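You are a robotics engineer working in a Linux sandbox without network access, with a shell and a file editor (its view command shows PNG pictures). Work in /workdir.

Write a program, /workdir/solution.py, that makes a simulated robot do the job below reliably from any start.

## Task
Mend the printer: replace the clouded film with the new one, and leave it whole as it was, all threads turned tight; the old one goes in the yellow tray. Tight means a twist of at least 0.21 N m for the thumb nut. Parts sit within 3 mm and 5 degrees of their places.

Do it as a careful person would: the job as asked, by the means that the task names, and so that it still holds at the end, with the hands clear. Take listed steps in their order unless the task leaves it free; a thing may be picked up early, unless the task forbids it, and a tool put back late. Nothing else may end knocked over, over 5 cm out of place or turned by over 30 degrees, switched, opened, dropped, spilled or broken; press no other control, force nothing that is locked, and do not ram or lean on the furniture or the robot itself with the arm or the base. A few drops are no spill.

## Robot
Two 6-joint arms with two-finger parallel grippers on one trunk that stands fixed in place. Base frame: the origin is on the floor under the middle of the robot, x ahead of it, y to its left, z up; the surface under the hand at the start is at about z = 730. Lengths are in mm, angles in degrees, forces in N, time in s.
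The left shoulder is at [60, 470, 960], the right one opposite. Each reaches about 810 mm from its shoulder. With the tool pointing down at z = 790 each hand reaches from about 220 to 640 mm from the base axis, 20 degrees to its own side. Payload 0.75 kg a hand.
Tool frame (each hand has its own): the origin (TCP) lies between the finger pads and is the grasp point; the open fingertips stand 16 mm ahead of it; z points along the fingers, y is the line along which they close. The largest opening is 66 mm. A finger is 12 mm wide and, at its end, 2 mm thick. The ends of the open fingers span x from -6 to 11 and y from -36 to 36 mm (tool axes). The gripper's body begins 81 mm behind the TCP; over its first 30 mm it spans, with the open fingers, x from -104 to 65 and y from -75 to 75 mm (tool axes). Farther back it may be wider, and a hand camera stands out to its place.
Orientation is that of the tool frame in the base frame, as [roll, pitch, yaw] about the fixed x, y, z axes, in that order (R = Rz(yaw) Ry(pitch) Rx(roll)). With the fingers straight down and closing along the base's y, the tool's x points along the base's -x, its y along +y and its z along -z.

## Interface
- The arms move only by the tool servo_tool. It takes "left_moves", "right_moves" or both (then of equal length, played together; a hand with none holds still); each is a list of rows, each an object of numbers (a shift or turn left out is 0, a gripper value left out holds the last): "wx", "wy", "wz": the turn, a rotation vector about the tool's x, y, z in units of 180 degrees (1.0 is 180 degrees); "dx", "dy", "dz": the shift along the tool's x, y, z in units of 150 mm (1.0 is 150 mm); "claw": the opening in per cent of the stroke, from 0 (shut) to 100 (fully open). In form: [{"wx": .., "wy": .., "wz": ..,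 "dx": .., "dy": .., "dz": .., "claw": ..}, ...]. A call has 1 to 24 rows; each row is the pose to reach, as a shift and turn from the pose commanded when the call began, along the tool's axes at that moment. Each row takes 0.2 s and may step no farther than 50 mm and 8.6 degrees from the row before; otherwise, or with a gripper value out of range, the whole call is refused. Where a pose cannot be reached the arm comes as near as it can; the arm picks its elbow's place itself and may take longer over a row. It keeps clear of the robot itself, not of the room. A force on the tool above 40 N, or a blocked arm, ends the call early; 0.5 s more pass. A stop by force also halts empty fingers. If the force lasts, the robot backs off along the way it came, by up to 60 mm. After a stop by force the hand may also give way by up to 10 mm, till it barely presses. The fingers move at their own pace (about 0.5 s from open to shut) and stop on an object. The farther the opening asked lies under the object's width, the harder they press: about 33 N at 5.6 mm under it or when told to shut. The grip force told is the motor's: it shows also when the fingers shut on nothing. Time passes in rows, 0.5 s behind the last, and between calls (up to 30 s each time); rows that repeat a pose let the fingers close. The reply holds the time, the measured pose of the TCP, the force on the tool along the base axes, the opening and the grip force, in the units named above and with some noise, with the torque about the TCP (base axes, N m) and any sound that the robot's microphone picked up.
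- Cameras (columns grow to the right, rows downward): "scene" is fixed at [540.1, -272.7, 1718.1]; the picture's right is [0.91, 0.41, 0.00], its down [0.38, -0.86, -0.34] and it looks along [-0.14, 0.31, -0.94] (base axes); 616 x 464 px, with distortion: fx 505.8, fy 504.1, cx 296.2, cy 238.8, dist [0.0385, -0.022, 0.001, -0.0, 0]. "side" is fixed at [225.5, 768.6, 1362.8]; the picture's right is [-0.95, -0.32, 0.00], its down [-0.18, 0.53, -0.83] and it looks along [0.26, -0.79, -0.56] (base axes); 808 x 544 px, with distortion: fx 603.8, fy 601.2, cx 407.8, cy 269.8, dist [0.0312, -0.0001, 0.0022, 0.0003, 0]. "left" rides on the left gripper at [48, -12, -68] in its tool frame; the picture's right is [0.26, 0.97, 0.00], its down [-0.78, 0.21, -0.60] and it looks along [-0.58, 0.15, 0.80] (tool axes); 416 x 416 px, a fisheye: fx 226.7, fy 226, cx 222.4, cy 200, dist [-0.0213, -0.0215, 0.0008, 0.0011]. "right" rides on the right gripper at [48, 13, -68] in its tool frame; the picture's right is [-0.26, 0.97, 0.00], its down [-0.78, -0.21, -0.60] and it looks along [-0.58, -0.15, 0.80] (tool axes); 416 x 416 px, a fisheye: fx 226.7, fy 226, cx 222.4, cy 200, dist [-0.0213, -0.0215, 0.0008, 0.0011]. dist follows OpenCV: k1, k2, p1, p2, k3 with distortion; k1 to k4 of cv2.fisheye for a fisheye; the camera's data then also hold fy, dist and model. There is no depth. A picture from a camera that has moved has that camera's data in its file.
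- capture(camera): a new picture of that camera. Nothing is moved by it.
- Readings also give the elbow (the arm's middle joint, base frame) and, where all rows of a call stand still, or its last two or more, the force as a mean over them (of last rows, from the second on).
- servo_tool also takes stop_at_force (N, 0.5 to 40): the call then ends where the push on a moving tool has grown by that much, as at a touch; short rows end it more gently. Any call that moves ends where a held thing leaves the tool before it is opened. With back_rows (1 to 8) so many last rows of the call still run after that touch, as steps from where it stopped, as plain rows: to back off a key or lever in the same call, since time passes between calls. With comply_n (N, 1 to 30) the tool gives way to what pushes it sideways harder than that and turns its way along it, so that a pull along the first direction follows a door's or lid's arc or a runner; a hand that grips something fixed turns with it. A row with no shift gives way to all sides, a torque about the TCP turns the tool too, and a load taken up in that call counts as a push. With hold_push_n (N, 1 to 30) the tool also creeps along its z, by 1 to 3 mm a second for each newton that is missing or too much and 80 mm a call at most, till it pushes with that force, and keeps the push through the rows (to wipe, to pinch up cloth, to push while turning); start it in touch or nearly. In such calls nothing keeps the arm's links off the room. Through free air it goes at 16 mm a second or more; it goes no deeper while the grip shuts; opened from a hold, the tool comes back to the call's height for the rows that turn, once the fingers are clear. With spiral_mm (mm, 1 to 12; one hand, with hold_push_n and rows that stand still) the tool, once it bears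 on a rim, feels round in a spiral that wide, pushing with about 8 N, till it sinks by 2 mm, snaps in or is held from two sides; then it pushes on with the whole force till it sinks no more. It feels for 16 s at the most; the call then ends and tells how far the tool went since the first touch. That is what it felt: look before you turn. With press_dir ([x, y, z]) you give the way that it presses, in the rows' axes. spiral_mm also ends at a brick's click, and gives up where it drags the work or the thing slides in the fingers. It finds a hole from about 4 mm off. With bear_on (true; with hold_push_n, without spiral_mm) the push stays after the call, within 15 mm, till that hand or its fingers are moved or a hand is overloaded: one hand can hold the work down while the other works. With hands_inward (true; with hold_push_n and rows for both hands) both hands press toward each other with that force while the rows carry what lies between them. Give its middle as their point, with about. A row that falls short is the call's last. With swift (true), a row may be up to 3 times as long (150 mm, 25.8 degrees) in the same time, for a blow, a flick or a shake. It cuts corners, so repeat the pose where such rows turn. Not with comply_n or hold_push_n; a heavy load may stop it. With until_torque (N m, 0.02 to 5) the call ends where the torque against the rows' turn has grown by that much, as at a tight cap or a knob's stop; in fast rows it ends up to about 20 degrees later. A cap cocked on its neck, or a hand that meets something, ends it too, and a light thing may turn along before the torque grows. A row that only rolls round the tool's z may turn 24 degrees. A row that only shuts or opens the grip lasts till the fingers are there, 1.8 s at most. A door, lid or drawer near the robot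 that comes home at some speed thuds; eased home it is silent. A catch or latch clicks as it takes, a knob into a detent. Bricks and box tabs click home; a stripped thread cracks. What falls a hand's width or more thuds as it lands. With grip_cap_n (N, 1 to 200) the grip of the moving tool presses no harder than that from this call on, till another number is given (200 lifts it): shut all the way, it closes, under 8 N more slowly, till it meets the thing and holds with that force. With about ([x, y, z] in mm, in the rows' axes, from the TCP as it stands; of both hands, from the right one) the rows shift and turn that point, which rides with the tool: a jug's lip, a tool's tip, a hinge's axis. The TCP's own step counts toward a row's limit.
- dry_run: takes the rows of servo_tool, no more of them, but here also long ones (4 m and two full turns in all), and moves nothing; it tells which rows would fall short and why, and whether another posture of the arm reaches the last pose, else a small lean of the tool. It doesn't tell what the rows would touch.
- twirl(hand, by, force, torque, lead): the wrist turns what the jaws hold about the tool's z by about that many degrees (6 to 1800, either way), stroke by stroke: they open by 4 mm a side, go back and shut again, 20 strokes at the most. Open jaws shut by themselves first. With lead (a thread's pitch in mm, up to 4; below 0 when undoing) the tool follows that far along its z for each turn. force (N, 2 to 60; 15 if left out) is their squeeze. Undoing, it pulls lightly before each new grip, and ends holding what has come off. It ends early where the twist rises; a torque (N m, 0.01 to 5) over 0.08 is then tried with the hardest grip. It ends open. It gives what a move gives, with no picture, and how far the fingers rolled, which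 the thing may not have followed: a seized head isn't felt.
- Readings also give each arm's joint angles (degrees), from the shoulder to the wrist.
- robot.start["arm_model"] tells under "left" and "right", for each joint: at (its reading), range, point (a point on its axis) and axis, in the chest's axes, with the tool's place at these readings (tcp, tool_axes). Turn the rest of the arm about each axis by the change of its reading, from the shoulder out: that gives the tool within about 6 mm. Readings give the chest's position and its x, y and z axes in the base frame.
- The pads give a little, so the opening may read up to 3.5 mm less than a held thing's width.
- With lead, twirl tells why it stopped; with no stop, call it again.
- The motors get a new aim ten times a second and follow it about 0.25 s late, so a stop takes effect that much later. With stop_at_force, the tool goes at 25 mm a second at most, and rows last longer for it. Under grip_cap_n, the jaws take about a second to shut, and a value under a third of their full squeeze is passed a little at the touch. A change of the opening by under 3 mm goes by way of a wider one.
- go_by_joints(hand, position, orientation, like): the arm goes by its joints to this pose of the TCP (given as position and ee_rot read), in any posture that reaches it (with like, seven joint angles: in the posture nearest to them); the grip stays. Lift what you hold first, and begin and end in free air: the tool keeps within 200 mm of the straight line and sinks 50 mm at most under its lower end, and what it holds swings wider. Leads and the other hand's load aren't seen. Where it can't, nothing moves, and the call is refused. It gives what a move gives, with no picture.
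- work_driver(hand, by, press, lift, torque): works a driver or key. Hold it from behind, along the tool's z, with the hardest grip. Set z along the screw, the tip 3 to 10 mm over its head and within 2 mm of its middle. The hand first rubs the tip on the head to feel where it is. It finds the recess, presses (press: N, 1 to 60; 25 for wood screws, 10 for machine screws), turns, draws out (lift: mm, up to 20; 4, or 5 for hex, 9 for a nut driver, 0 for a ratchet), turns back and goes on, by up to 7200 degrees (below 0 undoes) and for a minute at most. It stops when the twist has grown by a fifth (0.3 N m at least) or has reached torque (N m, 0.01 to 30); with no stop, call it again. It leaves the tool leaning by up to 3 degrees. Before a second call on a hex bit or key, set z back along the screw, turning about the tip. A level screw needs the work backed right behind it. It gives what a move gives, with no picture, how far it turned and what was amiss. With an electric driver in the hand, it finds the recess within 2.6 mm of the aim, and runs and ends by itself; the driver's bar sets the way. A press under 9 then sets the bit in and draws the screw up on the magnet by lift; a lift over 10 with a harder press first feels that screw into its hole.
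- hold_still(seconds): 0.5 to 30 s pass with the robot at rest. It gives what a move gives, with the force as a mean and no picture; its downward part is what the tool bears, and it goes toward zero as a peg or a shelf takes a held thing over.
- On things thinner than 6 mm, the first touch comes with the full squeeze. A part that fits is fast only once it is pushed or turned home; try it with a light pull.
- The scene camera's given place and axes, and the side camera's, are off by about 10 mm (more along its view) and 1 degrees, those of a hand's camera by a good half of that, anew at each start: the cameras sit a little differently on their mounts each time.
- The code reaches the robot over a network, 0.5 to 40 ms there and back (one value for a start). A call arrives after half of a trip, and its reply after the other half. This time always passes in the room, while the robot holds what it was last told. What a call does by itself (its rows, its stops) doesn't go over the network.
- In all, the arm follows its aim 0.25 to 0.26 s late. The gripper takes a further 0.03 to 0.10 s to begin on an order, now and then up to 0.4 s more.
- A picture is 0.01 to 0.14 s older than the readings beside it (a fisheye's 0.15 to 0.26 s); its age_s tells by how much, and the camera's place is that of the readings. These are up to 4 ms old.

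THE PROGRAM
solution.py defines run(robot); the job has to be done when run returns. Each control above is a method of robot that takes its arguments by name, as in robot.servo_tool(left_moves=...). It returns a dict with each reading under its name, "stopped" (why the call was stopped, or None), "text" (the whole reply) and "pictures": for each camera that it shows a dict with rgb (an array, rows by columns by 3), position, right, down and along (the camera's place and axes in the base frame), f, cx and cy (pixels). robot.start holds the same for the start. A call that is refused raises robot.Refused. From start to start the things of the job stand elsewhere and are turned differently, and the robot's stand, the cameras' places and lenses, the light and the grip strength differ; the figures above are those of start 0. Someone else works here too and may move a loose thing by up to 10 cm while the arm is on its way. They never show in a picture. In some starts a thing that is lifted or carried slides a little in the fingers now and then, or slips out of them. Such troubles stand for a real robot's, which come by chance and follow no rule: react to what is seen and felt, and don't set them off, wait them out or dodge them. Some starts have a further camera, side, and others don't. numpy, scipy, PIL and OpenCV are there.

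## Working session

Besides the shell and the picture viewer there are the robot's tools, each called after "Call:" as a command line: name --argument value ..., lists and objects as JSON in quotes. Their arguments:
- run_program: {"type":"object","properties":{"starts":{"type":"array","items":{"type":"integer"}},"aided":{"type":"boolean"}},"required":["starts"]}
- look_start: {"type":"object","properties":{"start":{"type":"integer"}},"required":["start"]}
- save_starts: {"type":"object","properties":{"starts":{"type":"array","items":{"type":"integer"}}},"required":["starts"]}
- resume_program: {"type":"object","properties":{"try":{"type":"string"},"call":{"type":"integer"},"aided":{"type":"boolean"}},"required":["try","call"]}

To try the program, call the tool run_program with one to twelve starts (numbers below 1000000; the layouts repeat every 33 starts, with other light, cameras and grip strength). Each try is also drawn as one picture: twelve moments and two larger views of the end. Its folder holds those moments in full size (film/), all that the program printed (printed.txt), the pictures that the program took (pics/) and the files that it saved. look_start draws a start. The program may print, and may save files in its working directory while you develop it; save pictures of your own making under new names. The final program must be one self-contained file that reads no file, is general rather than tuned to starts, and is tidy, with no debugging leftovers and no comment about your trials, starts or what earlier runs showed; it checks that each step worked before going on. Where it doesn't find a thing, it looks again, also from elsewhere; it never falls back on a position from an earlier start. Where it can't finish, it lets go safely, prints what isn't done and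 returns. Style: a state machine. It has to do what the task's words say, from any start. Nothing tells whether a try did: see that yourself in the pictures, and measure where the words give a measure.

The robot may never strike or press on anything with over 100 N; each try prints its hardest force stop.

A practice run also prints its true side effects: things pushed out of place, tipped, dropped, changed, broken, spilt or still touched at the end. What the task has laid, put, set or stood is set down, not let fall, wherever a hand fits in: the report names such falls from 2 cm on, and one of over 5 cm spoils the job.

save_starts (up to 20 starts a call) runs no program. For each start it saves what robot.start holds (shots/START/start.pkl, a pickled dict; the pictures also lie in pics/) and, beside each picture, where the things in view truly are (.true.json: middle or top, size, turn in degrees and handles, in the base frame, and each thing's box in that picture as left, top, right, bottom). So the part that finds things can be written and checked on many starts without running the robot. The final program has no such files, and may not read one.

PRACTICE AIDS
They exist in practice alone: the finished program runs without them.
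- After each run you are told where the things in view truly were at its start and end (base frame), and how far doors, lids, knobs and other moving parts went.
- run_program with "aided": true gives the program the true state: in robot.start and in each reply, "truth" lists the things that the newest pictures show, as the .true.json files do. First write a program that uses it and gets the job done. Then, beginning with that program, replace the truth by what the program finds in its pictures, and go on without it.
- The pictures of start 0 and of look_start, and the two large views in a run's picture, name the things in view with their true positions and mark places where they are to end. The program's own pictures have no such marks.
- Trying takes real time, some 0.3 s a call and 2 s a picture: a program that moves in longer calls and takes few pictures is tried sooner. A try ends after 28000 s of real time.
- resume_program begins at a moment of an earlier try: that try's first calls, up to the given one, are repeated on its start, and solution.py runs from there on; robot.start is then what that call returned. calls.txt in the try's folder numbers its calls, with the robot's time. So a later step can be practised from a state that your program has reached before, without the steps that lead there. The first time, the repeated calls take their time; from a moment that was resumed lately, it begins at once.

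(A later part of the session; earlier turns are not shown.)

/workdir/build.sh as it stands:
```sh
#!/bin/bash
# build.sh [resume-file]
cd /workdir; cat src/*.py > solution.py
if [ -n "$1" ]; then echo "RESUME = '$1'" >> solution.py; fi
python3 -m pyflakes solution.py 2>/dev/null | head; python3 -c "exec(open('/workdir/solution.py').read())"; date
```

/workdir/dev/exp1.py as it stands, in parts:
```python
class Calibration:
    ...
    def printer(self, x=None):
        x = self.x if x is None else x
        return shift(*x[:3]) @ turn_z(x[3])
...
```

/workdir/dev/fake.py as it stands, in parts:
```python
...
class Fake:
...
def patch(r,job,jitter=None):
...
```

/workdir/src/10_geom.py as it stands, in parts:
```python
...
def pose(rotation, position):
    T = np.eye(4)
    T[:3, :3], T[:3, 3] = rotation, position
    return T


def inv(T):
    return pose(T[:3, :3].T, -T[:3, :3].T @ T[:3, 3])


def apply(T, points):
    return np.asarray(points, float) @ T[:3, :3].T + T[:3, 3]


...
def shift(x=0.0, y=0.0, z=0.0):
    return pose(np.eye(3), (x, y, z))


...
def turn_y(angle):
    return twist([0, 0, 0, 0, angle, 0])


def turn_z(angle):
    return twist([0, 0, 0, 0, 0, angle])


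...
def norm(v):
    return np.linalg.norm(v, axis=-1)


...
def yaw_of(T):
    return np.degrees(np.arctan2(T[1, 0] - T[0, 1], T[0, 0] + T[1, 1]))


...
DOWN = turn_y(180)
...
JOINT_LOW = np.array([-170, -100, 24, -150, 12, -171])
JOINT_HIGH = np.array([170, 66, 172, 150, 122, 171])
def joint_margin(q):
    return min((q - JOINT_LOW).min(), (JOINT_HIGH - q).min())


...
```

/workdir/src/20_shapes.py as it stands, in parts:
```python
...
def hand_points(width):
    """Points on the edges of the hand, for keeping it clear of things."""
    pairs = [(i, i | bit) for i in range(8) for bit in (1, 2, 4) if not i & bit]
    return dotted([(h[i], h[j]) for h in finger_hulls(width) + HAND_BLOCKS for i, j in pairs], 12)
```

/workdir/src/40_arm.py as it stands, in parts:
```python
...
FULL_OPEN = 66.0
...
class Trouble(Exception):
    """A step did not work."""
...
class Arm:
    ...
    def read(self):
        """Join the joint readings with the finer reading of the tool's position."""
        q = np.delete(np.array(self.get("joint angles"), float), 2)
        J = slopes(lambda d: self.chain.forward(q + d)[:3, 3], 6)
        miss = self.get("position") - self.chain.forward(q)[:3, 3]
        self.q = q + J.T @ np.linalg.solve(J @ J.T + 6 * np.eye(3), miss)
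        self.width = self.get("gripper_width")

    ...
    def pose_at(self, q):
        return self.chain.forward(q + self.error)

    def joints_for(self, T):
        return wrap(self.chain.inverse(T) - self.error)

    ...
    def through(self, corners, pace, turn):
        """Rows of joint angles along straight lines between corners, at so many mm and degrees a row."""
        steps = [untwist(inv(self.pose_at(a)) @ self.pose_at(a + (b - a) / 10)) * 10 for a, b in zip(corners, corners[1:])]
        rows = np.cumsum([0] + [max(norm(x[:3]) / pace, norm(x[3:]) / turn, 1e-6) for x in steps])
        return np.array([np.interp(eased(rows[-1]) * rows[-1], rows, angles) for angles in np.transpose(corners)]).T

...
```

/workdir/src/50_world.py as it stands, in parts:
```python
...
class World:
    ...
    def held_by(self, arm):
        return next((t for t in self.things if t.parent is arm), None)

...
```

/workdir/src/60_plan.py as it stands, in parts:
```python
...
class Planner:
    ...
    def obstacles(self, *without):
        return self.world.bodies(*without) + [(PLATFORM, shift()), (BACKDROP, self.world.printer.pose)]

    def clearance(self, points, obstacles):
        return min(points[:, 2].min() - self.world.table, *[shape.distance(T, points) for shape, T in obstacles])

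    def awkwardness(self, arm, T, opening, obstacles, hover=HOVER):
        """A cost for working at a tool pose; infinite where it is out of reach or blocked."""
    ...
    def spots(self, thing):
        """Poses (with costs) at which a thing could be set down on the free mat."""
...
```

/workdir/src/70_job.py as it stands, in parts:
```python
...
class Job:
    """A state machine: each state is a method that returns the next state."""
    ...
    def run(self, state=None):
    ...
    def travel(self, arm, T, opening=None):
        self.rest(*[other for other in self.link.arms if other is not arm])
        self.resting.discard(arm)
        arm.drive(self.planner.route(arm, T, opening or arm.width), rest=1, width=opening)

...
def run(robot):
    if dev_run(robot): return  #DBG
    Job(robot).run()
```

```bash
cd /workdir && cat src/60_plan.py
```

```text
# ---------------------------------------------------------------------------
# Choosing grips, places and ways
# ---------------------------------------------------------------------------

HOVER = 50.0
# target is the thing's pose relative to its new parent.
Plan = namedtuple("Plan", "arm grip parent target")
# The arm, lean and range of tool yaws (printer's frame) for turning a nut.
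Strokes = namedtuple("Strokes", "arm lean low high")


class Planner:
    def __init__(self, world):
        self.world, self.arms = world, world.link.arms

    def obstacles(self, *without):
        return self.world.bodies(*without) + [(PLATFORM, shift()), (BACKDROP, self.world.printer.pose)]

    def clearance(self, points, obstacles):
        return min(points[:, 2].min() - self.world.table, *[shape.distance(T, points) for shape, T in obstacles])

    def awkwardness(self, arm, T, opening, obstacles, hover=HOVER):
        """A cost for working at a tool pose; infinite where it is out of reach or blocked."""
        q = arm.joints_for(T)
        if joint_margin(q) < 1 or q[2] < 30 or joint_margin(arm.joints_for(shift(z=hover) @ T)) < -2:
            return np.inf
        if self.clearance(apply(T, hand_points(round(opening))), obstacles) < 1:
            return np.inf
        return (max(50 - q[2], 0) / 10) ** 2 + (max(15 - joint_margin(q), 0) / 5) ** 2

    def strokes(self, nut):
        """The widest stroke that either arm can make, leaning no more than it must."""
        seat, obstacles = self.world.printer.pose @ nut.seat, self.obstacles(nut)
        best, best_span = None, 0
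        for lean in (0, 10, 20, 30):
            for arm in self.arms:
                x, y, _ = apply(inv(seat), arm.chain.shoulder)
                low = None
                for yaw in np.degrees(np.arctan2(-y, -x)) + np.arange(-180, 181, 6):
                    T = seat @ nut_grip(yaw, lean).tool
                    if np.isinf(self.awkwardness(arm, T, 42, obstacles, 25)):
                        low = None
                    elif low is None:
                        low = yaw
                    elif yaw - low - lean > best_span and yaw - low >= 60:
                        best, best_span = Strokes(arm, lean, low, yaw), yaw - low - lean
            if best_span > 200:
                break
        if best is None:
            raise Trouble(f"no arm can turn the {nut.name}")
        trace('  strokes', best.arm.name, best[1:])  #DBG
        return best

    def spots(self, thing):
        """Poses (with costs) at which a thing could be set down on the free mat."""
        free = cv2.morphologyEx(np.uint8(self.world.mat), cv2.MORPH_CLOSE, np.ones((3, 3)))
        for shape, T in self.obstacles(thing):
            cells = (apply(T, np.concatenate(shape.hulls))[:, :2] - GRID[0, 0]) / CELL
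            cv2.fillConvexPoly(free, cv2.convexHull(np.int32(cells[:, ::-1].round())), 0)
        room = cv2.distanceTransform(free, cv2.DIST_L2, 3) * CELL
        centres = GRID[::5, ::5][room[::5, ::5] > 20]
        home, spots = (self.world.printer.pose @ thing.seat)[:2, 3], []
        for change in range(-180, 180, 30):
            turn = turn_z(yaw_of(thing.pose) + change)
            cells = (centres[:, None] + apply(turn, thing.shape.points)[:, :2] - GRID[0, 0]) / CELL
            cells = np.clip(cells.round().astype(int), 0, np.array(room.shape) - 1)
            for centre, gap in zip(centres, room[cells[..., 0], cells[..., 1]].min(1)):
                if gap > 10:
                    cost = norm(centre - home) / 60 + max(35 - gap, 0) / 8 + abs(change) / 90
                    spots.append((cost, shift(*centre, self.world.table) @ turn))
        return sorted(spots, key=lambda spot: spot[0])

    def holds(self, thing, T):
        """The ways (cost, arm, grip) to take a thing that lies at T."""
        obstacles = self.obstacles(thing) + [(thing.shape, T)]
        holds = [(grip.cost + self.awkwardness(arm, T @ grip.tool, grip.width + 14, obstacles), arm, grip)
                 for arm in self.arms for grip in thing.grips]
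        return sorted((hold for hold in holds if hold[0] < np.inf), key=lambda hold: hold[0])

    def direct(self, thing, parent, holds, accept=lambda target: True):
        """The best plan that brings a thing to a parent (None for the table) with one of these holds."""
        if parent is None:
            targets = self.spots(thing)
        elif parent is self.world.tray:
            targets = [(0, turn_z(yaw) @ shift(15, 0, 4)) for yaw in (0, 180)]
        elif thing.shape is NUT:
            strokes = self.strokes(thing)
            return next((Plan(arm, grip, parent, thing.seat @ turn_z(strokes.high - 3 - grip.yaw))
                         for _, arm, grip in holds if arm is strokes.arm and grip.lean == strokes.lean), None)
        else:
            targets = [(0, thing.seat @ turn_z(yaw)) for yaw in range(0, 360, thing.period)]
        obstacles, best, best_cost = self.obstacles(thing), None, np.inf
        for target_cost, target in targets:
            T = target if parent is None else parent.pose @ target
            for hold_cost, arm, grip in holds:
                if target_cost + hold_cost >= best_cost:
                    break
                cost = target_cost + hold_cost + self.awkwardness(arm, T @ grip.tool, grip.width + 10, obstacles)
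                if cost < best_cost:
                    if not accept(T):
                        break
                    best, best_cost = Plan(arm, grip, parent, target), cost
        return best

    def plan(self, thing, parent, holds=None):
        """A plan that brings a thing to a parent, or else to a spot on the table from which one does."""
        holds = holds or self.holds(thing, thing.pose)
        plan = self.direct(thing, parent, holds)
        if plan is None and parent is not None:
            plan = self.direct(thing, None, holds[:12], lambda T: self.direct(thing, parent, self.holds(thing, T)))
        if plan is None:
            raise Trouble(f"there is no way to move the {thing.name}")
        trace('  plan', thing.name, plan.arm.name, 'yaw', plan.grip.yaw, 'lean', plan.grip.lean, type(plan.parent).__name__, plan.target[:3, 3], round(yaw_of(plan.target)))  #DBG
        return plan

    def route(self, arm, goal, opening):
        """Joint angles, row by row, on the lowest way that keeps the hand and its load clear."""
        load = self.world.held_by(arm)
        points, obstacles = hand_points(round(opening)), self.obstacles(load)
        if load:
            points = np.r_[points, apply(load.local, load.shape.points)]
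        ends = [arm.pose, goal]
        gaps = [self.clearance(apply(T, points), obstacles) for T in ends]

        def clear(q):
            T = arm.pose_at(q)
            need = min(15, *[gap - 1.5 + 0.25 * norm((T - end)[:3, 3]) for gap, end in zip(gaps, ends)])
            return self.clearance(apply(T, points), obstacles) >= need

        for level in [0, *self.world.table + np.arange(80, 400, 20)]:
            raised = [np.clip(arm.joints_for(shift(z=max(level - T[2, 3], 0)) @ T), JOINT_LOW - 2, JOINT_HIGH + 2)
                      for T in ends]
            path = arm.through([arm.q, *raised, arm.joints_for(goal)], *((30, 8) if load else (55, 16)))
            if all(map(clear, [*path, *(path[1:] + path[:-1]) / 2])):
                trace('  route', arm.name, level, len(path), np.round(gaps))  #DBG
                return path
        raise Trouble(f"the {arm.name} arm finds no clear way")
```

```bash
cd /workdir && cat src/70_job.py src/90_dbg.py; cat dev/fake.py
```

```text
# ---------------------------------------------------------------------------
# The job
# ---------------------------------------------------------------------------

THREAD_TURNS, PITCH = 6, 1.0
# The wrist's friction is part of the torque reading, so tight is asked for with a wide margin over 0.21 N m.
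TIGHT_READING = 0.48


class Job:
    """A state machine: each state is a method that returns the next state."""

    def __init__(self, robot):
        self.link = Link(robot)
        self.world = World(self.link)
        self.planner = Planner(self.world)
        self.steps, self.plan, self.resting = [], None, set()
        self.wound = 0.0

    @property
    def thing(self):
        return self.steps[0][0]

    def run(self, state=None):
        state = state or self.calibrate_cameras
        while state:
            checkpoint(self, state)  #DBG
            try:
                state = state()
            except Trouble as trouble:
                trace('TROUBLE', trouble)  #DBG
                print('TROUBLE', LOG['state'], trouble)  #DBG
                return

    # Moves that several states share

    @staticmethod
    def rest_pose(arm, yaw=0):
        return shift(400, arm.side * 500, 1080) @ turn_z(arm.side * yaw) @ turn_y(-55) @ DOWN

    def rest(self, *arms):
        for arm in arms:
            if arm not in self.resting:
                arm.drive(self.planner.route(arm, self.rest_pose(arm), arm.width))
                self.resting.add(arm)

    def travel(self, arm, T, opening=None):
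        self.rest(*[other for other in self.link.arms if other is not arm])
        self.resting.discard(arm)
        arm.drive(self.planner.route(arm, T, opening or arm.width), rest=1, width=opening)

    def close_on(self, arm, width):
        arm.set_opening(0)
        if not (width - 4 < arm.width < width + 3 and arm.get("grip_force") > 8):
            raise Trouble(f"the fingers shut to {arm.width} mm, not on the {self.thing.name}")

    def look_at_load(self, arm, at_printer=False):
        if not self.world.measure_held(self.world.look(arm, at_printer), self.thing):
            raise Trouble(f"the {self.thing.name} does not show in the hand")

    def slide(self, arm, height, step=10.0):
        """Go up or down in steps while the hand follows; tell whether it got there."""
        start = arm.pose
        for z in np.linspace(0, height, int(np.ceil(abs(height) / step)) + 1)[1:]:
            arm.move(shift(z=z) @ start, pace=5, free=False)
            lag = (start[2, 3] + z - arm.pose[2, 3]) * np.sign(height)
            trace('   slide %.1f lag %.1f' % (z, lag), (arm.pose - start)[:2, 3], arm.get('contact_force'))  #DBG
            if lag > 5:
                return False
        return True

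    # Getting to know the scene

    def calibrate_cameras(self):
        """Find each hand camera's place on its hand from the outline of the fingers."""
        for arm in self.link.arms:
            best = 0.0
            for yaw in (0, -25, 25):
                arm.drive(arm.through([arm.q, arm.joints_for(self.rest_pose(arm, yaw))], 55, 16))
                shots = []
                for width in (FULL_OPEN, 48):
                    arm.set_opening(width, rest=1)
                    shots.append((self.link.capture(arm.name, False), arm.width))
                mount, quality = fit_mount(shots, inv(arm.pose) @ shots[-1][0].pose)
                trace('  mount', arm.name, quality, mount[:3, 3])  #DBG
                if quality >= best:
                    arm.mount, best = mount, quality
                if best > 0.85:
                    break
            self.resting.add(arm)
        return self.find_printer

    def find_printer(self):
        if not any(self.world.find_printer(self.link.capture(camera)) for camera in self.link.fixed_cameras):
            raise Trouble("the printer is not in sight")
        return self.calibrate_arms

    def calibrate_arms(self):
        """Learn each joint's offset from views of the printer."""
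        world = self.world
        for arm in self.link.arms[::-1]:
            first = True
            for distance, height, bearing, yaw in ((150, 190, 0, 30), (110, 110, -20, 10), (110, 120, 30, -30)):
                x, y, _ = apply(inv(world.printer.pose), arm.chain.shoulder)
                toward = turn_z(np.degrees(np.arctan2(-y, -x)) - arm.side * bearing)
                self.travel(arm, world.printer.pose @ toward @ shift(-distance, 0, height)
                            @ turn_z(arm.side * yaw) @ turn_y(-10) @ DOWN, FULL_OPEN if first else None)
                world.look(arm, True, first)
                first = False
            if arm is self.link.arms[1]:
                self.rest(arm)
                views = world.fixed_views()
                for thing in (world.new_film, world.tray):
                    if not any(world.search(view, thing) for view in views):
                        raise Trouble(f"the {thing.name} is not in sight")
        trace('  calibrated', world.printer.x)  #DBG
        self.steps = ([(nut, None) for nut in world.nuts]
                      + [(world.frame, None), (world.old_film, world.tray)]
                      + [(part, world.printer) for part in (world.new_film, world.frame, *world.nuts[::-1])])
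        return self.begin_step

    # Moving one part

    def begin_step(self):
        if not self.steps:
            return self.inspect
        return self.unscrew if self.thing.shape is NUT and self.thing.parent is self.world.printer else self.pick

    def end_step(self):
        self.steps.pop(0)
        return self.begin_step

    def pick(self):
        """Come down on the part, looking twice whether it is still there, and lift it."""
        world, thing = self.world, self.thing
        self.plan = arm, grip, _, _ = self.planner.plan(*self.steps[0])
        mounted, planned = thing.parent is world.printer, thing.pose
        self.travel(arm, shift(z=HOVER) @ planned @ grip.tool, grip.width + 14)
        for height in (18, 0):
            view = world.look(arm, mounted)
            if not (mounted or world.measure_lying(view, thing) or world.search(view, thing)):
                thing.put(None)
                raise Trouble(f"the {thing.name} is not where it was")
            change = untwist(inv(planned) @ thing.pose)
            if norm(change[:3]) > 15 or norm(change[3:]) > (25 if thing.shape is NUT else 8):
                return self.pick
            arm.move(shift(z=height) @ thing.pose @ grip.tool, pace=10, rest=1)
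        arm.settle(thing.pose @ grip.tool, side=0.8)
        self.close_on(arm, grip.width)
        thing.put(thing.pose, arm)
        if not mounted:
            arm.rise(25, free=False, rest=1)
        elif not self.slide(arm, STUD_TOP + 12 - thing.seat[2, 3]):
            raise Trouble(f"the {thing.name} sticks on the studs")
        self.look_at_load(arm)
        return self.mount if self.plan.parent is world.printer else self.set_down

    def set_down(self):
        """Lower the part onto the table or into the tray until it bears, let go, and see where it lies."""
        world, thing = self.world, self.thing
        arm, grip, parent, target = self.plan

        def tool(height):
            return shift(z=height) @ (target if parent is None else parent.pose @ target) @ inv(thing.local)

        self.travel(arm, tool(45 if parent else 25))
        view = world.look(arm)
        if not world.measure_held(view, thing):
            raise Trouble(f"the {thing.name} does not show in the hand")
        if parent:
            if not world.measure_lying(view, parent):
                raise Trouble("the tray is not where it was")
            arm.settle(tool(40), side=2, height=6)
        arm.move(tool(5), pace=10)
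        if self.slide(arm, -24, step=4):
            raise Trouble(f"nothing bears the {thing.name}")
        self.let_go(arm, grip)
        thing.put(thing.pose)
        arm.rise(35, rest=1)
        if not world.measure_lying(world.look(arm), thing):
            raise Trouble(f"the {thing.name} is not where it was set down")
        return self.end_step if parent is self.steps[0][1] else self.pick

    def let_go(self, arm, grip):
        arm.relax()
        arm.set_opening(grip.width + 10)

    def mount(self):
        """Bring the part's holes over the studs by sight, then lower it by feel."""
        world, thing = self.world, self.thing
        arm, grip, printer, target = self.plan
        holes = np.array([(0, 0, 0)] if thing.shape is NUT else [(0, -STUD_Y, 0), (0, STUD_Y, 0)])

        def tool(height):
            return printer.pose @ shift(z=height - target[2, 3]) @ target @ inv(thing.local)

        def offsets():
            """Each hole's offset from the tip of its stud."""
            return apply(inv(printer.pose) @ thing.pose, holes) - apply(levelled(target, STUD_TOP), holes)

        self.travel(arm, tool(STUD_TOP + 14))
        self.look_at_load(arm, True)
        for height in (6, 3, 3):
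            arm.settle(tool(STUD_TOP + height), side=0.4, height=2, point=thing.local[:3, 3])
            self.look_at_load(arm, True)
            trace('  offsets', offsets().ravel())  #DBG
            if norm(offsets()[:, :2]).max() < 0.8 and height < 6:
                break
        depth = 9
        self.slide(arm, -depth - offsets()[:, 2].mean(), step=4.5)
        self.look_at_load(arm, True)
        trace('  offsets', offsets().ravel())  #DBG
        if thing.shape is NUT:
            if offsets()[0, 2] > -2 or norm(offsets()[0, :2]) > 1.5:
                raise Trouble(f"the {thing.name} missed its stud")
            thing.put(thing.pose, printer)
            self.wound = 0.0
            return self.screw_on
        if offsets()[:, 2].max() > -3:
            raise Trouble(f"the {thing.name} missed the studs")
        self.slide(arm, target[2, 3] - STUD_TOP - offsets()[:, 2].mean() - 4, step=8)
        self.look_at_load(arm, True)
        trace('  offsets', offsets().ravel())  #DBG
        self.let_go(arm, grip)
        thing.parent, thing.local = printer, thing.seat
        arm.rise(HOVER, rest=1)
        if not self.sits(world.look(arm, True), thing):
            raise Trouble(f"the {thing.name} is not down")
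        return self.end_step

    def sits(self, view, thing):
        found = self.world.measure(view, thing, (2, 2, 4, 2, 2, 1))
        change = untwist(inv(thing.seat) @ thing.local)
        if found and norm(change[:3]) < 2.5 and norm(change[3:]) < 2:
            thing.local = thing.seat
        return found and thing.local is thing.seat

    # Turning a nut

    def nut_tool(self, strokes, yaw, firm=False):
        """The tool's pose around the nut on its stud."""
        return self.world.printer.pose @ shift(*self.thing.local[:3, 3]) @ nut_grip(yaw, strokes.lean, firm).tool

    def tool_yaw(self, strokes):
        yaw = yaw_of(inv(self.world.printer.pose) @ strokes.arm.pose @ DOWN)
        middle = (strokes.low + strokes.high) / 2
        return middle + wrap(yaw - middle)

    def look_at_nut(self, arm):
        nut = self.thing
        nut.local = shift(*nut.seat[:2, 3], nut.local[2, 3]) @ turn_z(yaw_of(nut.local))
        if not self.world.measure(self.world.look(arm, True), nut, (2, 2, 2, 0.5, 0.5, 20), (shift(), turn_z(15))):
            raise Trouble(f"the {nut.name} does not show on its stud")

    def swing(self, strokes, angle, pace, rise=0.0, firm=False, **options):
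        """Turn the hand about the stud."""
        arm, yaw = strokes.arm, self.tool_yaw(strokes)
        shares = eased(abs(angle) / pace) if strokes.lean else np.linspace(0, 1, int(abs(angle) / pace) + 2)[1:]
        path = [arm.joints_for(shift(z=rise * f) @ self.nut_tool(strokes, yaw + angle * f, firm)) for f in (0, *shares)]
        arm.drive(arm.q + np.array(path[1:]) - path[0], **options)

    def grip_flats(self, strokes, near, firm=False):
        """Open, swing to a pair of the nut's flats close to a yaw, and shut on them."""
        def flats(yaw):
            return yaw + (yaw_of(self.thing.local) - yaw) % 30 - 15

        arm = strokes.arm
        yaw = flats(np.clip(near, strokes.low + 15, strokes.high - 15))
        self.swing(strokes, yaw - self.tool_yaw(strokes), 18 if strokes.lean else 23, width=41)
        self.look_at_nut(arm)
        arm.settle(self.nut_tool(strokes, np.clip(flats(yaw), strokes.low, strokes.high), firm), side=1.0, roll=5)
        self.close_on(arm, 27)

    def turn_nut(self, strokes, angle, press=0.0, firm=False):
        rise = PITCH * angle / 360
        self.swing(strokes, angle, 10 if strokes.lean or firm else 23, rise - press, firm, free=False)
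        self.thing.local = self.thing.local @ shift(z=rise) @ turn_z(angle)
        trace('   turned %.0f' % angle, 'z %.1f' % self.thing.local[2, 3], strokes.arm.get('contact_force'), strokes.arm.get('torque'), strokes.arm.width, (inv(self.nut_tool(strokes, self.tool_yaw(strokes), firm)) @ strokes.arm.pose)[:3, 3])  #DBG

    def unscrew(self):
        """Turn the nut up stroke by stroke, trying it with a light pull near the thread's end."""
        nut, strokes = self.thing, self.planner.strokes(self.thing)
        arm = strokes.arm
        self.travel(arm, shift(z=25) @ self.nut_tool(strokes, strokes.low + 15), 41)
        self.look_at_nut(arm)
        arm.move(self.nut_tool(strokes, strokes.low + 15), pace=10)
        turned = 0.0
        while turned < 360 * (THREAD_TURNS + 3):
            self.grip_flats(strokes, strokes.low)
            angle = strokes.high - self.tool_yaw(strokes)
            self.turn_nut(strokes, angle)
            turned += angle
            if nut.local[2, 3] > FRAME_TOP + PITCH * THREAD_TURNS - 0.7 and self.comes_off(arm):
                grip = nut_grip(0, strokes.lean)
                nut.parent, nut.local = arm, inv(grip.tool) @ turn_z(15)
                arm.rise(10, rest=1)
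                self.look_at_load(arm)
                self.plan = self.planner.plan(nut, None, [(0, arm, nut_grip(-15, strokes.lean))])
                return self.set_down
        raise Trouble(f"the {nut.name} does not come off")

    def comes_off(self, arm):
        start = arm.pose
        for height in (4.5, 9):
            arm.move(shift(z=height) @ start, pace=3, free=False)
            trace('   pull', height, arm.pose[2, 3] - start[2, 3], arm.get('contact_force'))  #DBG
            if arm.pose[2, 3] - start[2, 3] < height - 3:
                arm.relax()
                return False
        return True

    def screw_on(self):
        """Run the nut down its thread, to a little short of its seat."""
        strokes = self.planner.strokes(self.thing)
        press = 1.0
        while True:
            angle = min(self.tool_yaw(strokes) - strokes.low, 360 * THREAD_TURNS - 35 - self.wound)
            self.wound += angle
            self.turn_nut(strokes, -angle, press)
            if self.wound > 360 * THREAD_TURNS - 50:
                return self.tighten
            self.grip_flats(strokes, strokes.high)
            press = 1.0 if self.wound < 360 else 0.0

    def tighten(self):
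        """Turn on in small steps until the torque shows that the nut is tight."""
        strokes = self.planner.strokes(self.thing)
        arm = strokes.arm
        while self.wound < 360 * (THREAD_TURNS + 2):
            self.grip_flats(strokes, strokes.high, firm=True)
            torque = 0.0
            while self.tool_yaw(strokes) > strokes.low + 12:
                angle = 12 if torque < 0.25 else 5
                self.wound += angle
                self.turn_nut(strokes, -angle, firm=True)
                torque = arm.get("torque")[2]
                if torque >= TIGHT_READING:
                    trace('  tight at', self.wound - 360 * THREAD_TURNS, torque)  #DBG
                    arm.relax()
                    arm.set_opening(41)
                    arm.rise(25, rest=1)
                    self.look_at_nut(arm)
                    return self.end_step
        raise Trouble(f"the {self.thing.name} does not get tight")

    def inspect(self):
        self.rest(*self.link.arms)
        print("done")


def run(robot):
    if dev_run(robot): return  #DBG
    Job(robot).run()
def snap(world, view):  #DBG
    if LOG.get('f'): pickle.dump(dict(pic=view.picture, cam=view.camera, pose=view.pose, free=np.packbits(view.free > 0), state=LOG.get('state'), printer=world.printer.pose, things={t.name: t.pose for t in world.things}, arms={a.name: (a.q, a.error, a.mount, a.width) for a in world.link.arms}, truth=LOG.get('truth')), open(f'snap{view.n:04d}.pkl', 'wb'))  #DBG
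def versus(world, thing, T):  #DBG
    name = {'frame': 'vat frame', 'tray': 'yellow tray'}.get(thing.name, 'thumb nut' if 'nut' in thing.name else thing.name)  #DBG
    c = apply(T, (thing.shape.low + thing.shape.high) / 2)  #DBG
    ts = [t for t in LOG.get('truth') or [] if t['name'] == name and 'centre' in t]  #DBG
    if not ts: return ''  #DBG
    t = min(ts, key=lambda t: norm(c - t['centre']))  #DBG
    return 'err %s %.0f tilt %s' % (np.round(c - t['centre'], 1), (yaw_of(T) - 90 - t['yaw'] + thing.period / 2) % thing.period - thing.period / 2, t['tilt'])  #DBG
CLASSES = 'Job Link Arm Chain World Printer Thing Planner Grip Shape Plan Strokes'.split()  #DBG
SHARED = 'NUT FRAME OLD_FILM NEW_FILM TRAY NUT_GRIPS FRAME_GRIPS FILM_GRIPS'.split()  #DBG
def checkpoint(job, state):  #DBG
    LOG['state'] = state.__name__ + (' ' + job.thing.name if job.steps else '')  #DBG
    trace('STATE', LOG['state'], 'cpu %.0f' % time.process_time())  #DBG
    if not LOG.get('f'): return  #DBG
    class P(pickle.Pickler):  #DBG
        def persistent_id(self, o):  #DBG
            if o is job.link.robot: return 'robot'  #DBG
            if o is job.link.reading: return 'reading'  #DBG
            return next((n for n in CLASSES + SHARED if globals()[n] is o), None)  #DBG
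    with open('job%04d.pkl' % LOG['calls'], 'wb') as f: P(f).dump((job, state.__name__, LOG['calls']))  #DBG
    pickle.dump(LOG.get('moves'), open('moves.pkl', 'wb'))  #DBG
def load_job(path, robot):  #DBG
    reading = dict(robot.start)  #DBG
    class U(pickle.Unpickler):  #DBG
        def persistent_load(self, n): return robot if n == 'robot' else reading if n == 'reading' else globals()[n]  #DBG
    return U(open(path, 'rb')).load()  #DBG
def dev_run(robot):  #DBG
    LOG['f'] = open('log.txt', 'w')  #DBG
    if not globals().get('RESUME'): return False  #DBG
    job, state, LOG['calls'] = load_job('/workdir/runs/' + RESUME, robot)  #DBG
    job.run(getattr(job, state))  #DBG
    return True  #DBG
# kinematic stand-in for the robot: checks planning and control flow offline (perception is replaced by belief)
exec(open('/workdir/dev/off.py').read())
import json
class Fake:
    class Refused(Exception): pass
    def __init__(s,i):
        s.i=i;s.start=pickle.load(open(f'/workdir/shots/{i}/start.pkl','rb'));s.t=0;s.truth={}
        for f in glob.glob(f'/workdir/shots/{i}/pics/*.true.json'):
            for t in json.load(open(f))['things']:
                if 'centre' in t: s.truth[t['name']]=t
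        s.r={k:v for k,v in s.start.items() if k!='pictures'};s.r['text']='';s.r['stopped']=None
    def capture(s,camera): return dict(text='',stopped=None,pictures=s.start['pictures'])
def patch(r,job,jitter=None):
    w=job.world
    def drive(self,path,rest=0,free=True,width=None):
        for q in path:
            if joint_margin(q)<-3: raise Trouble(f'beyond reach {q}')
        r.t+=0.5*(1+len(path)//24)+0.2*(len(path)+rest)+0.3*(width is not None);LOG['t']=r.t;LOG['calls']+=1
        q=np.array(path[-1]);th=w.held_by(self)
        if th and LOG['state'].split()[0] in('set_down','mount'):
            low=w.table+4*(job.plan.parent is w.tray) if LOG['state'].startswith('set_down') else 790+th.seat[2,3]+6*(th.shape is NUT)
            d=low-(self.pose_at(q)@th.local)[2,3]
            if d>0:q=self.joints_for(shift(z=d)@self.pose_at(q))
        self.q=q
        if width is not None:self.width=width
    Arm.drive=drive
    def so(self,width,rest=0): self.width=width;r.t+=1
    Arm.set_opening=so
    Job.close_on=lambda self,arm,width: so(arm,width)
    globals()['fit_mount']=lambda shots,nom:(nom,1)
    World.look=lambda *a,**k:None
    World.measure=lambda *a,**k:True
    Job.comes_off=lambda self,arm: self.thing.local[2,3]>38 and (arm.rise(9) or True)
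    get=Arm.__dict__.get('_get') or Arm.get;Arm._get=get
    Arm.get=lambda self,k:[0,0,0.13+max(0,job.wound-2160)*0.0125] if k=='torque' else get(self,k)
    c=r.truth['small printer']['centre'];P=shift(c[0]-22,c[1],790)
    def fp(self,view):
        self.printer=Printer(self.link.arms,P)
        for p in [*self.nuts,self.frame,self.old_film]: p.parent,p.local=self.printer,p.seat
        return True
    World.find_printer=fp
    def fv(self):
        g=GRID-P[:2,3];self.mat=(g[...,0]>-230)&(g[...,0]<160)&(g[...,1]>-400)&(g[...,1]<330)&(GRID[...,0]>215);return [None]
    World.fixed_views=fv
    def search(self,view,th):
        t=r.truth['new film' if th is self.new_film else 'yellow tray']
        T=shift(*t['centre'][:2],730)@turn_z(t['yaw'])
        th.put(T@turn_z(90)@shift(10) if th is self.new_film else T);return True
    World.search=search
if __name__=='__main__':
  for i in (list(map(int,sys.argv[1:])) or range(33)):
    t0=time.time();r=Fake(i);job=Job(r);patch(r,job);out=[]
    if len(sys.argv)!=2: trace=lambda *a: out.append(a)
    job.run()
    print(i,job.world.printer.x[:2],'sim %.0f cpu %.0f'%(r.t,time.time()-t0),[(o[1][0],o[2][0],round(o[2][2]-o[2][1])) for o in out if o[0]=='  strokes'][:2],[(o[2][0],o[4],o[6])+(tuple((o[8][:2]-job.world.printer.x[:2]).astype(int).tolist())+(o[9],) if o[7]=='NoneType' else ()) for o in out if o[0]=='  plan'][:6],flush=True)
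```

```bash
cd /workdir && export OMP_NUM_THREADS=1 OPENBLAS_NUM_THREADS=1 && cat dev/off.py && python3 dev/fake.py 5 2>&1 | grep -v "turned\|settled\|slide" | tail -30; ./build.sh
```

```text
import glob
for f in sorted(glob.glob('/workdir/src/*.py')): exec(compile(open(f).read(),f,'exec'))
def load(f):
    d=pickle.load(open(f,'rb'));v=View(d['pic']);v.pose=d['pose'];v.free=cv2.distanceTransform(d['free'].astype(np.uint8),cv2.DIST_L2,3);v.d=d;v.n=0;return v
def draw(v,bodies,S=3,crop=None,alledges=False):
    im=cv2.resize((255*(np.clip(v.image,0,255)/255)**0.75).astype(np.uint8)[...,::-1],None,fx=S,fy=S,interpolation=cv2.INTER_CUBIC)
    cs,_=cv2.findContours(cv2.resize((v.free>0).astype(np.uint8),None,fx=S,fy=S,interpolation=0),cv2.RETR_LIST,cv2.CHAIN_APPROX_NONE);cv2.drawContours(im,cs,-1,(120,60,120),1)
    for sh,T in bodies:
        if alledges:
            p=(apply(T,sh.edges)[:,:1]*np.linspace(0,1,40)[:,None]+apply(T,sh.edges)[:,1:]*np.linspace(1,0,40)[:,None]).reshape(-1,3)
            d=cast(bodies,p/norm(p)[:,None])[0];px=v.project(p[d>norm(p)-0.5])
        else: px=visible_edges(v,sh,T,bodies)[1]
        for x,y in px: cv2.circle(im,(int((x+.5)*S),int((y+.5)*S)),1,(0,255,255),-1)
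    if crop: x,y,r=[int(c*S) for c in crop];im=cv2.copyMakeBorder(im,r,r,r,r,0)[y:y+2*r,x:x+2*r]
    return im
def sheet(ims,cols,out='/workdir/tmp/m.png'):
    ims=list(ims);H=max(i.shape[0] for i in ims);W=max(i.shape[1] for i in ims)
    ims=[cv2.copyMakeBorder(i,0,H-i.shape[0],0,W-i.shape[1],0) for i in ims]
    while len(ims)%cols: ims.append(ims[0]*0)
    cv2.imwrite(out,np.vstack([np.hstack(ims[i:i+cols]) for i in range(0,len(ims),cols)]))
[6 7s]   mount right 1 [ 80.69 393.4  -81.94]
[6 7s] STATE find_printer cpu 0
[7 7s]   reply capture ['']
[7 7s] STATE calibrate_arms cpu 0
[7 7s]   route right 0 10 [30. 30.]
[8 12s]   route right 0 4 [30. 30.]
[9 13s]   route right 0 8 [30. 30.]
[10 16s]   route right 0 12 [30. 30.]
[11 18s]   route left 0 10 [30. 30.]
[12 22s]   route left 0 4 [30. 30.]
[13 23s]   route left 0 8 [30. 30.]
[14 25s]   calibrated [383.  25. 790.   0.   0.   0.   0.   0.   0.   0.   0.   0.   0.   0.   0.   0.   0.   0.   0.   0.   0.   0.   0.   0.   0.   0.   0.   0.]
[14 25s] STATE begin_step left thumb nut cpu 1
[14 25s] STATE unscrew left thumb nut cpu 1
[14 25s]   strokes left (0, np.float64(-216.0295406556103), np.float64(119.9704593443897))
[14 25s]   route left 0 8 [30. 12.]
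[32 86s]   plan left thumb nut left yaw -15 lean 0 NoneType [270. 150. 730.] 105
[32 86s] STATE set_down left thumb nut cpu 1
[32 86s]   route left 870.0 9 [15. 10.]
[39 96s] STATE end_step left thumb nut cpu 1
[39 96s] STATE begin_step right thumb nut cpu 1
[39 96s] STATE unscrew right thumb nut cpu 1
[39 96s]   strokes right (0, np.float64(-116.30606089585645), np.float64(219.69393910414357))
[39 96s]   route left 810.0 12 [10. 30.]
[40 99s]   route right 0 12 [30. 12.]
[58 161s]   plan right thumb nut right yaw -15 lean 0 NoneType [ 420. -135.  730.] -155
[58 161s] STATE set_down right thumb nut cpu 1
[58 161s] TROUBLE the right arm finds no clear way
TROUBLE set_down right thumb nut the right arm finds no clear way
5 [383.  25.] sim 161 cpu 1 [] []
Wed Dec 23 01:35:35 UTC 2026
```

View /workdir/start0/pics/000_side.png

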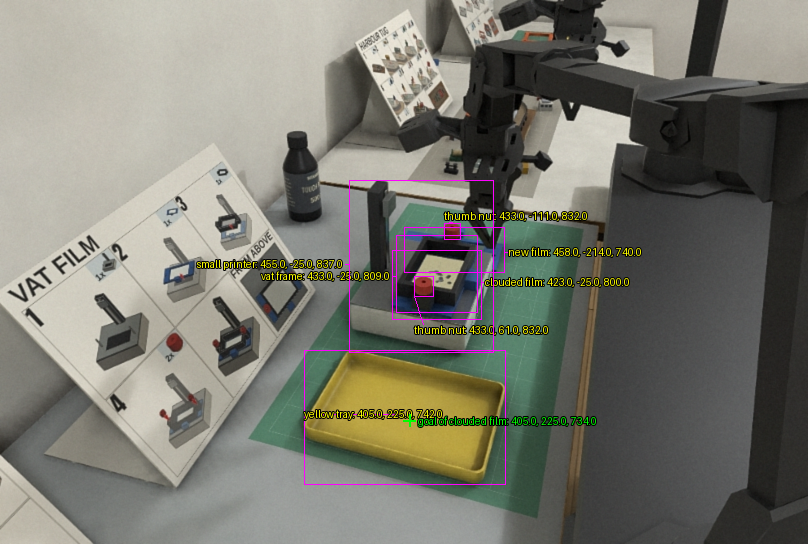

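```bash
cd /workdir && export OMP_NUM_THREADS=1 OPENBLAS_NUM_THREADS=1 && python3 - <<'E'
import re
def sub(f,a,b):
    s=open(f).read(); assert s.count(a)==1,(f,a,s.count(a)); open(f,'w').write(s.replace(a,b))
sub('src/60_plan.py','''        if self.clearance(apply(T, hand_points(round(opening))), obstacles) < 1:
            return np.inf
        return (max(50 - q[2], 0) / 10) ** 2 + (max(15 - joint_margin(q), 0) / 5) ** 2
''','''        points = hand_points(round(opening))
        if self.clearance(apply(T, points), obstacles) < 1:
            return np.inf
        room = self.clearance(apply(T, points[points[:, 2] < -20]), obstacles)
        return np.square(np.maximum([(50 - q[2]) / 10, (15 - joint_margin(q)) / 5, (15 - room) / 5], 0)).sum()

    def lookout(self, arm, point, distance, height, bearing=0, yaw=0):
        """A tool pose from which the hand's camera sees a point, drawn back as far as the arm's reach asks."""
        x, y, _ = point - arm.chain.shoulder
        toward = shift(*point) @ turn_z(np.degrees(np.arctan2(y, x)) - arm.side * bearing)
        for back in range(0, 300, 20):
            T = toward @ shift(-distance - back, 0, height) @ turn_z(arm.side * yaw) @ turn_y(-10 - back / 8) @ DOWN
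            if self.awkwardness(arm, T, FULL_OPEN, self.obstacles(), 0) < 3:
                return T
        raise Trouble(f"the {arm.name} hand finds no place to look from")
''')
sub('src/60_plan.py','''            need = min(15, *[gap - 1.5 + 0.25 * norm((T - end)[:3, 3]) for gap, end in zip(gaps, ends)])''',
'''            need = min(15, *[min(gap - 2, 4) + 0.5 * norm((T - end)[:2, 3]) for gap, end in zip(gaps, ends)])''')
sub('src/70_job.py','''            for distance, height, bearing, yaw in ((150, 190, 0, 30), (110, 110, -20, 10), (110, 120, 30, -30)):
                x, y, _ = apply(inv(world.printer.pose), arm.chain.shoulder)
                toward = turn_z(np.degrees(np.arctan2(-y, -x)) - arm.side * bearing)
                self.travel(arm, world.printer.pose @ toward @ shift(-distance, 0, height)
                            @ turn_z(arm.side * yaw) @ turn_y(-10) @ DOWN, FULL_OPEN if first else None)
''','''            for place in ((150, 190, 0, 30), (110, 110, -20, 10), (110, 120, 30, -30)):
                self.travel(arm, self.planner.lookout(arm, world.printer.pose[:3, 3], *place), FULL_OPEN if first else None)
''')
sub('dev/off.py',"d['free'].astype(np.uint8)","np.unpackbits(d['free'])[:v.labels.size].reshape(v.labels.shape)")
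E
cat > dev/sub.py <<'E'
def sub(f,a,b):
    f='/workdir/'+f; s=open(f).read(); assert s.count(a)==1,(f,a,s.count(a)); open(f,'w').write(s.replace(a,b))
E
(python3 dev/fake.py 5 1 10 24 > tmp/a.txt 2>&1 &  python3 dev/fake.py 6 18 0 7 > tmp/b.txt 2>&1; wait); cat tmp/a.txt tmp/b.txt; ./build.sh
```

```text
done
5 [383.  25.] sim 482 cpu 1 [('l', 0, 336), ('r', 0, 336)] [('l', -15, 0, -113, 125, 165), ('r', -15, 0, 37, -175, -95), ('r', -90, 0, 82, -280, 0), ('l', -90, 0), ('r', 180, 10), ('r', -90, 0)]
TROUBLE mount new film the right arm finds no clear way
1 [ 433. -125.] sim 247 cpu 1 [('r', 0, 336), ('r', 0, 336)] [('r', -15, 0, -133, 80, -158), ('r', -15, 0, -133, -100, -142), ('r', 90, 0, -118, -220, -30), ('l', 90, -30), ('r', -90, 0)]
done
10 [483. -75.] sim 601 cpu 2 [('l', 30, 132), ('r', 0, 336)] [('l', -15, 30, -123, 105, 34), ('r', -15, 0, 57, -165, -81), ('r', -90, 0, -153, -45, 0), ('l', 90, -30), ('r', -90, 0), ('r', -90, 0)]
done
24 [483.  75.] sim 611 cpu 2 [('l', 0, 336), ('r', 30, 132)] [('l', -15, 0, -123, 120, 177), ('r', -15, 30, -48, -165, 128), ('l', -90, 0, -153, -30, 0), ('l', 90, 0), ('r', -90, -30), ('l', -90, 0)]
TROUBLE mount new film the right arm finds no clear way
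6 [ 383. -125.] sim 253 cpu 1 [('r', 0, 336), ('r', 0, 336)] [('r', -15, 0, -128, 110, -154), ('r', -15, 0, 67, -160, -78), ('r', -90, 0, 97, -280, 0), ('l', -90, 30), ('r', -90, -10)]
done
18 [383.  75.] sim 500 cpu 2 [('l', 0, 336), ('l', 0, 336)] [('l', -15, 0, -113, 120, 169), ('l', -15, 0, -128, -105, -173), ('r', -90, -20, -53, -300, 60), ('l', 90, 0), ('r', -90, 10, 37, -225, -128), ('r', 90, 10)]
done
0 [433. -25.] sim 474 cpu 1 [('l', 0, 336), ('r', 0, 336)] [('l', -15, 0, -133, 100, 165), ('r', -15, 0, -133, -95, -133), ('r', -90, 0, -103, -290, 60), ('l', 90, -10), ('r', -90, 0), ('r', -90, 0)]
TROUBLE pick frame there is no way to move the frame
7 [433.  75.] sim 181 cpu 1 [('l', 0, 336), ('r', 0, 336)] [('l', -15, 0, -133, 90, 173), ('r', -15, 0, -133, -105, -126)]
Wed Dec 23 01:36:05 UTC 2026
```

```bash
cd /workdir && export OMP_NUM_THREADS=1 OPENBLAS_NUM_THREADS=1 && cat > tmp/t1.py <<'E'
import sys
src=open('/workdir/dev/fake.py').read().split("if __name__")[0]
exec(src)
trace=lambda *a: None
for i in (1,6):
    r=Fake(i);job=Job(r);patch(r,job)
    orig=Planner.route
    def route(self,arm,goal,opening):
        try: return orig(self,arm,goal,opening)
        except Trouble:
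            load=self.world.held_by(arm)
            print('start',arm.pose[:3,3],arm.q,'goal',goal[:3,3],arm.joints_for(goal))
            points, obstacles = hand_points(round(opening)), self.obstacles(load)
            points = np.r_[points, apply(load.local, load.shape.points)]
            for level in (850,900,1000,1100):
                raised = [np.clip(arm.joints_for(shift(z=max(level - T[2, 3], 0)) @ T), JOINT_LOW - 2, JOINT_HIGH + 2) for T in (arm.pose,goal)]
                path = arm.through([arm.q, *raised, arm.joints_for(goal)], 30,8)
                print(level,[int(self.clearance(apply(arm.pose_at(q),points),obstacles)) for q in path], raised)
            raise
    Planner.route=route
    job.run()
    Planner.route=orig
r=Fake(7);job=Job(r);patch(r,job);job.run()
w=job.world
print([(t.name,t.pose[:3,3],yaw_of(t.pose)) for t in w.things]);print([(round(c,1),T[:2,3],round(yaw_of(T))) for c,T in job.planner.spots(w.frame)][:20])
E
python3 tmp/t1.py
```

```text
start [ 421.85 -301.46  780.  ] [ 24.99  27.87 108.68   0.    43.46 157.99] goal [ 375. -128.  871.] [ 47.36  27.91  87.05   0.    65.04 137.36]
850 [3, 5, 30, 30, 14, 2, -7, 4, 11, 13, 13] [array([ 24.99,  19.2 , 106.28,   0.  ,  54.52, 157.99]), array([ 47.36,  27.91,  87.05,   0.  ,  65.04, 137.36])]
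900 [2, 7, 30, 30, 30, 30, 19, -4, 2, 24, 30, 18, 13] [array([ 24.99,  14.33, 102.69,   0.  ,  62.98, 157.99]), array([ 47.36,  25.74,  84.7 ,   0.  ,  69.56, 137.36])]
1000 [1, 6, 30, 30, 30, 30, 30, 30, 30, 25, 30, 30, 30, 30, 25, 24, 24, 30, 17, 13] [array([ 24.99,   8.48,  90.79,   0.  ,  80.73, 157.99]), array([ 47.36,  21.54,  71.82,   0.  ,  86.64, 137.36])]
1100 [0, 6, 30, 30, 30, 30, 30, 30, 30, 30, 30, 30, 30, 30, 30, 30, 30, 30, 30, 30, 14, 15, 18, 30, 18, 13] [array([ 24.99,   8.6 ,  71.44,   0.  ,  99.96, 157.99]), array([ 47.36,  24.7 ,  47.45,   0.  , 107.85, 137.36])]
TROUBLE mount new film the right arm finds no clear way
start [ 272.03 -359.33  780.02] [ 19.69  10.49 142.7   18.3   31.45  54.66] goal [ 325.   -130.3   871.02] [ 49.01  18.11 103.95   8.47  50.67 134.05]
850 [5, 9, 30, 30, 6, 3, 22, 28, 22, 12, 13, 14] [array([ 19.69,  -3.52, 139.77,  12.78,  47.8 ,  61.75]), array([ 49.01,  18.11, 103.95,   8.47,  50.67, 134.05])]
900 [4, 7, 30, 30, 30, 30, 30, 30, 30, 30, 25, 24, 30, 18, 14] [array([ 19.69, -11.05, 135.45,  10.98,  59.4 ,  64.78]), array([ 49.01,  15.43, 101.74,   7.94,  55.51, 134.92])]
1000 [2, 8, 30, 30, 30, 30, 30, 30, 30, 30, 30, 30, 30, 30, 30, 25, 24, 25, 30, 17, 14] [array([ 19.69, -19.52, 122.29,   9.56,  80.7 ,  68.86]), array([ 49.01,   9.5 ,  90.03,   6.84,  73.  , 137.43])]
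1100 [0, 5, 30, 26, 30, 30, 30, 30, 30, 30, 30, 30, 30, 30, 30, 30, 30, 30, 30, 30, 30, 26, 16, 18, 20, 30, 17, 14] [array([ 19.69, -20.55, 103.93,   9.57,  99.81,  72.06]), array([ 49.01,   9.52,  70.81,   6.55,  92.07, 139.68])]
TROUBLE mount new film the right arm finds no clear way
TROUBLE pick frame there is no way to move the frame
[('left thumb nut', array([300., 165., 730.]), np.float64(173.3792533618562)), ('right thumb nut', array([300., -30., 730.]), np.float64(-126.0863423444628)), ('frame', array([433.,  75., 796.]), np.float64(0.0)), ('clouded film', array([433.,  75., 790.]), np.float64(0.0)), ('new film', array([ 384.56, -180.12,  730.  ]), np.float64(81.0)), ('tray', array([405., 325., 730.]), np.float64(-90.0))]
[]
```

Call:
run_program --starts '[0,5]' --aided true

```text
start 0: the program ran to its end; ended at 37 s after 31 calls; force stops 0; side effects: none; picture: runs/011_start0/film.png
truly, at the start (base frame, mm): new film middle [458.0, -214.0, 740.0], turned 2.0 degrees; vat frame middle [433.0, -25.0, 809.0], turned -90.0 degrees; thumb nut middle [433.0, 61.0, 832.0], turned -90.0 degrees; thumb nut middle [433.0, -111.0, 832.0], turned -90.0 degrees; clouded film middle [423.0, -25.0, 800.0], turned -90.0 degrees; yellow tray top [405.0, 225.0, 734.0], turned -90.0 degrees; yellow tray middle [405.0, 225.0, 742.0], turned -90.0 degrees; small printer middle [455.0, -25.0, 837.0], turned -90.0 degrees
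truly, at the end (base frame, mm): new film middle [458.0, -214.0, 740.0], turned 2.0 degrees; vat frame middle [433.0, -25.0, 809.0], turned -90.0 degrees; thumb nut middle [433.0, 61.0, 832.0], turned -90.0 degrees; thumb nut middle [433.0, -111.0, 832.0], turned -90.0 degrees; clouded film middle [423.0, -25.0, 800.0], turned -90.0 degrees; yellow tray top [405.0, 225.0, 734.0], turned -90.0 degrees; small printer middle [455.0, -25.0, 837.0], turned -90.0 degrees; yellow tray middle [405.0, 225.0, 742.0], turned -90.0 degrees; vat film leaflet middle [739.0, 212.0, 863.0], turned -88.0 degrees; deckhouse middle [460.0, -598.0, 747.0], turned -95.0 degrees; ballast block middle [380.0, -625.0, 739.0], turned -82.0 degrees; towing bollard middle [545.0, -555.0, 743.0], turned -98.0 degrees; towing winch middle [550.0, -635.0, 744.0], turned -80.0 degrees
truly, parts that move: brown parts box right side turns from 90 (shut) to 0 (open) degrees: 0 at the start, 0 to 0 on the way, 0 at the end; brown parts box right back ear turns from 90 (shut) to 0 (open) degrees: 0 at the start, 0 to 0 on the way, 0 at the end; brown parts box right front ear turns from 90 (shut) to 0 (open) degrees: -0 at the start, -0 to -0 on the way, -0 at the end; brown parts box right lid wing turns from 90 (shut) to 0 (open) degrees: 0 at the start, 0 to 0 on the way, 0 at the end; brown parts box back wall turns from 90 (shut) to 0 (open) degrees: -0 at the start, -0 to -0 on the way, -0 at the end; brown parts box front wall turns from 90 (shut) to 0 (open) degrees: -0 at the start, -0 to -0 on the way, -0 at the end
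TROUBLE unscrew left thumb nut the left thumb nut does not show on its stud

start 5: the program ran to its end; ended at 38 s after 31 calls; force stops 0; side effects: none; picture: runs/011_start5/film.png
truly, at the start (base frame, mm): new film middle [277.0, -194.0, 740.0], turned -110.0 degrees; vat frame middle [383.0, 25.0, 809.0], turned -90.0 degrees; thumb nut middle [383.0, 111.0, 832.0], turned -90.0 degrees; thumb nut middle [383.0, -61.0, 832.0], turned -90.0 degrees; clouded film middle [373.0, 25.0, 800.0], turned -90.0 degrees; yellow tray top [355.0, 275.0, 734.0], turned -90.0 degrees; small printer middle [405.0, 25.0, 837.0], turned -90.0 degrees; yellow tray middle [355.0, 275.0, 742.0], turned -90.0 degrees; vat film leaflet middle [660.0, 206.0, 863.0], turned -101.0 degrees
truly, at the end (base frame, mm): new film middle [277.0, -194.0, 740.0], turned -110.0 degrees; vat frame middle [383.0, 25.0, 809.0], turned -90.0 degrees; thumb nut middle [383.0, 111.0, 832.0], turned -90.0 degrees; thumb nut middle [383.0, -61.0, 832.0], turned -90.0 degrees; clouded film middle [373.0, 25.0, 800.0], turned -90.0 degrees; yellow tray top [355.0, 275.0, 734.0], turned -90.0 degrees; small printer middle [405.0, 25.0, 837.0], turned -90.0 degrees; yellow tray middle [355.0, 275.0, 742.0], turned -90.0 degrees; vat film leaflet middle [660.0, 206.0, 863.0], turned -101.0 degrees; deckhouse middle [410.0, -548.0, 747.0], turned -95.0 degrees; towing bollard middle [495.0, -505.0, 743.0], turned -98.0 degrees; ballast block middle [330.0, -575.0, 739.0], turned -82.0 degrees; towing winch middle [500.0, -585.0, 744.0], turned -80.0 degrees
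truly, parts that move: brown parts box right back ear turns from 90 (shut) to 0 (open) degrees: 0 at the start, 0 to 0 on the way, 0 at the end; brown parts box right side turns from 90 (shut) to 0 (open) degrees: 0 at the start, 0 to 0 on the way, 0 at the end; brown parts box right lid wing turns from 90 (shut) to 0 (open) degrees: 0 at the start, 0 to 0 on the way, 0 at the end; brown parts box right front ear turns from 90 (shut) to 0 (open) degrees: -0 at the start, -0 to -0 on the way, -0 at the end; brown parts box back wall turns from 90 (shut) to 0 (open) degrees: -0 at the start, -0 to -0 on the way, -0 at the end
TROUBLE unscrew left thumb nut the left thumb nut does not show on its stud
```

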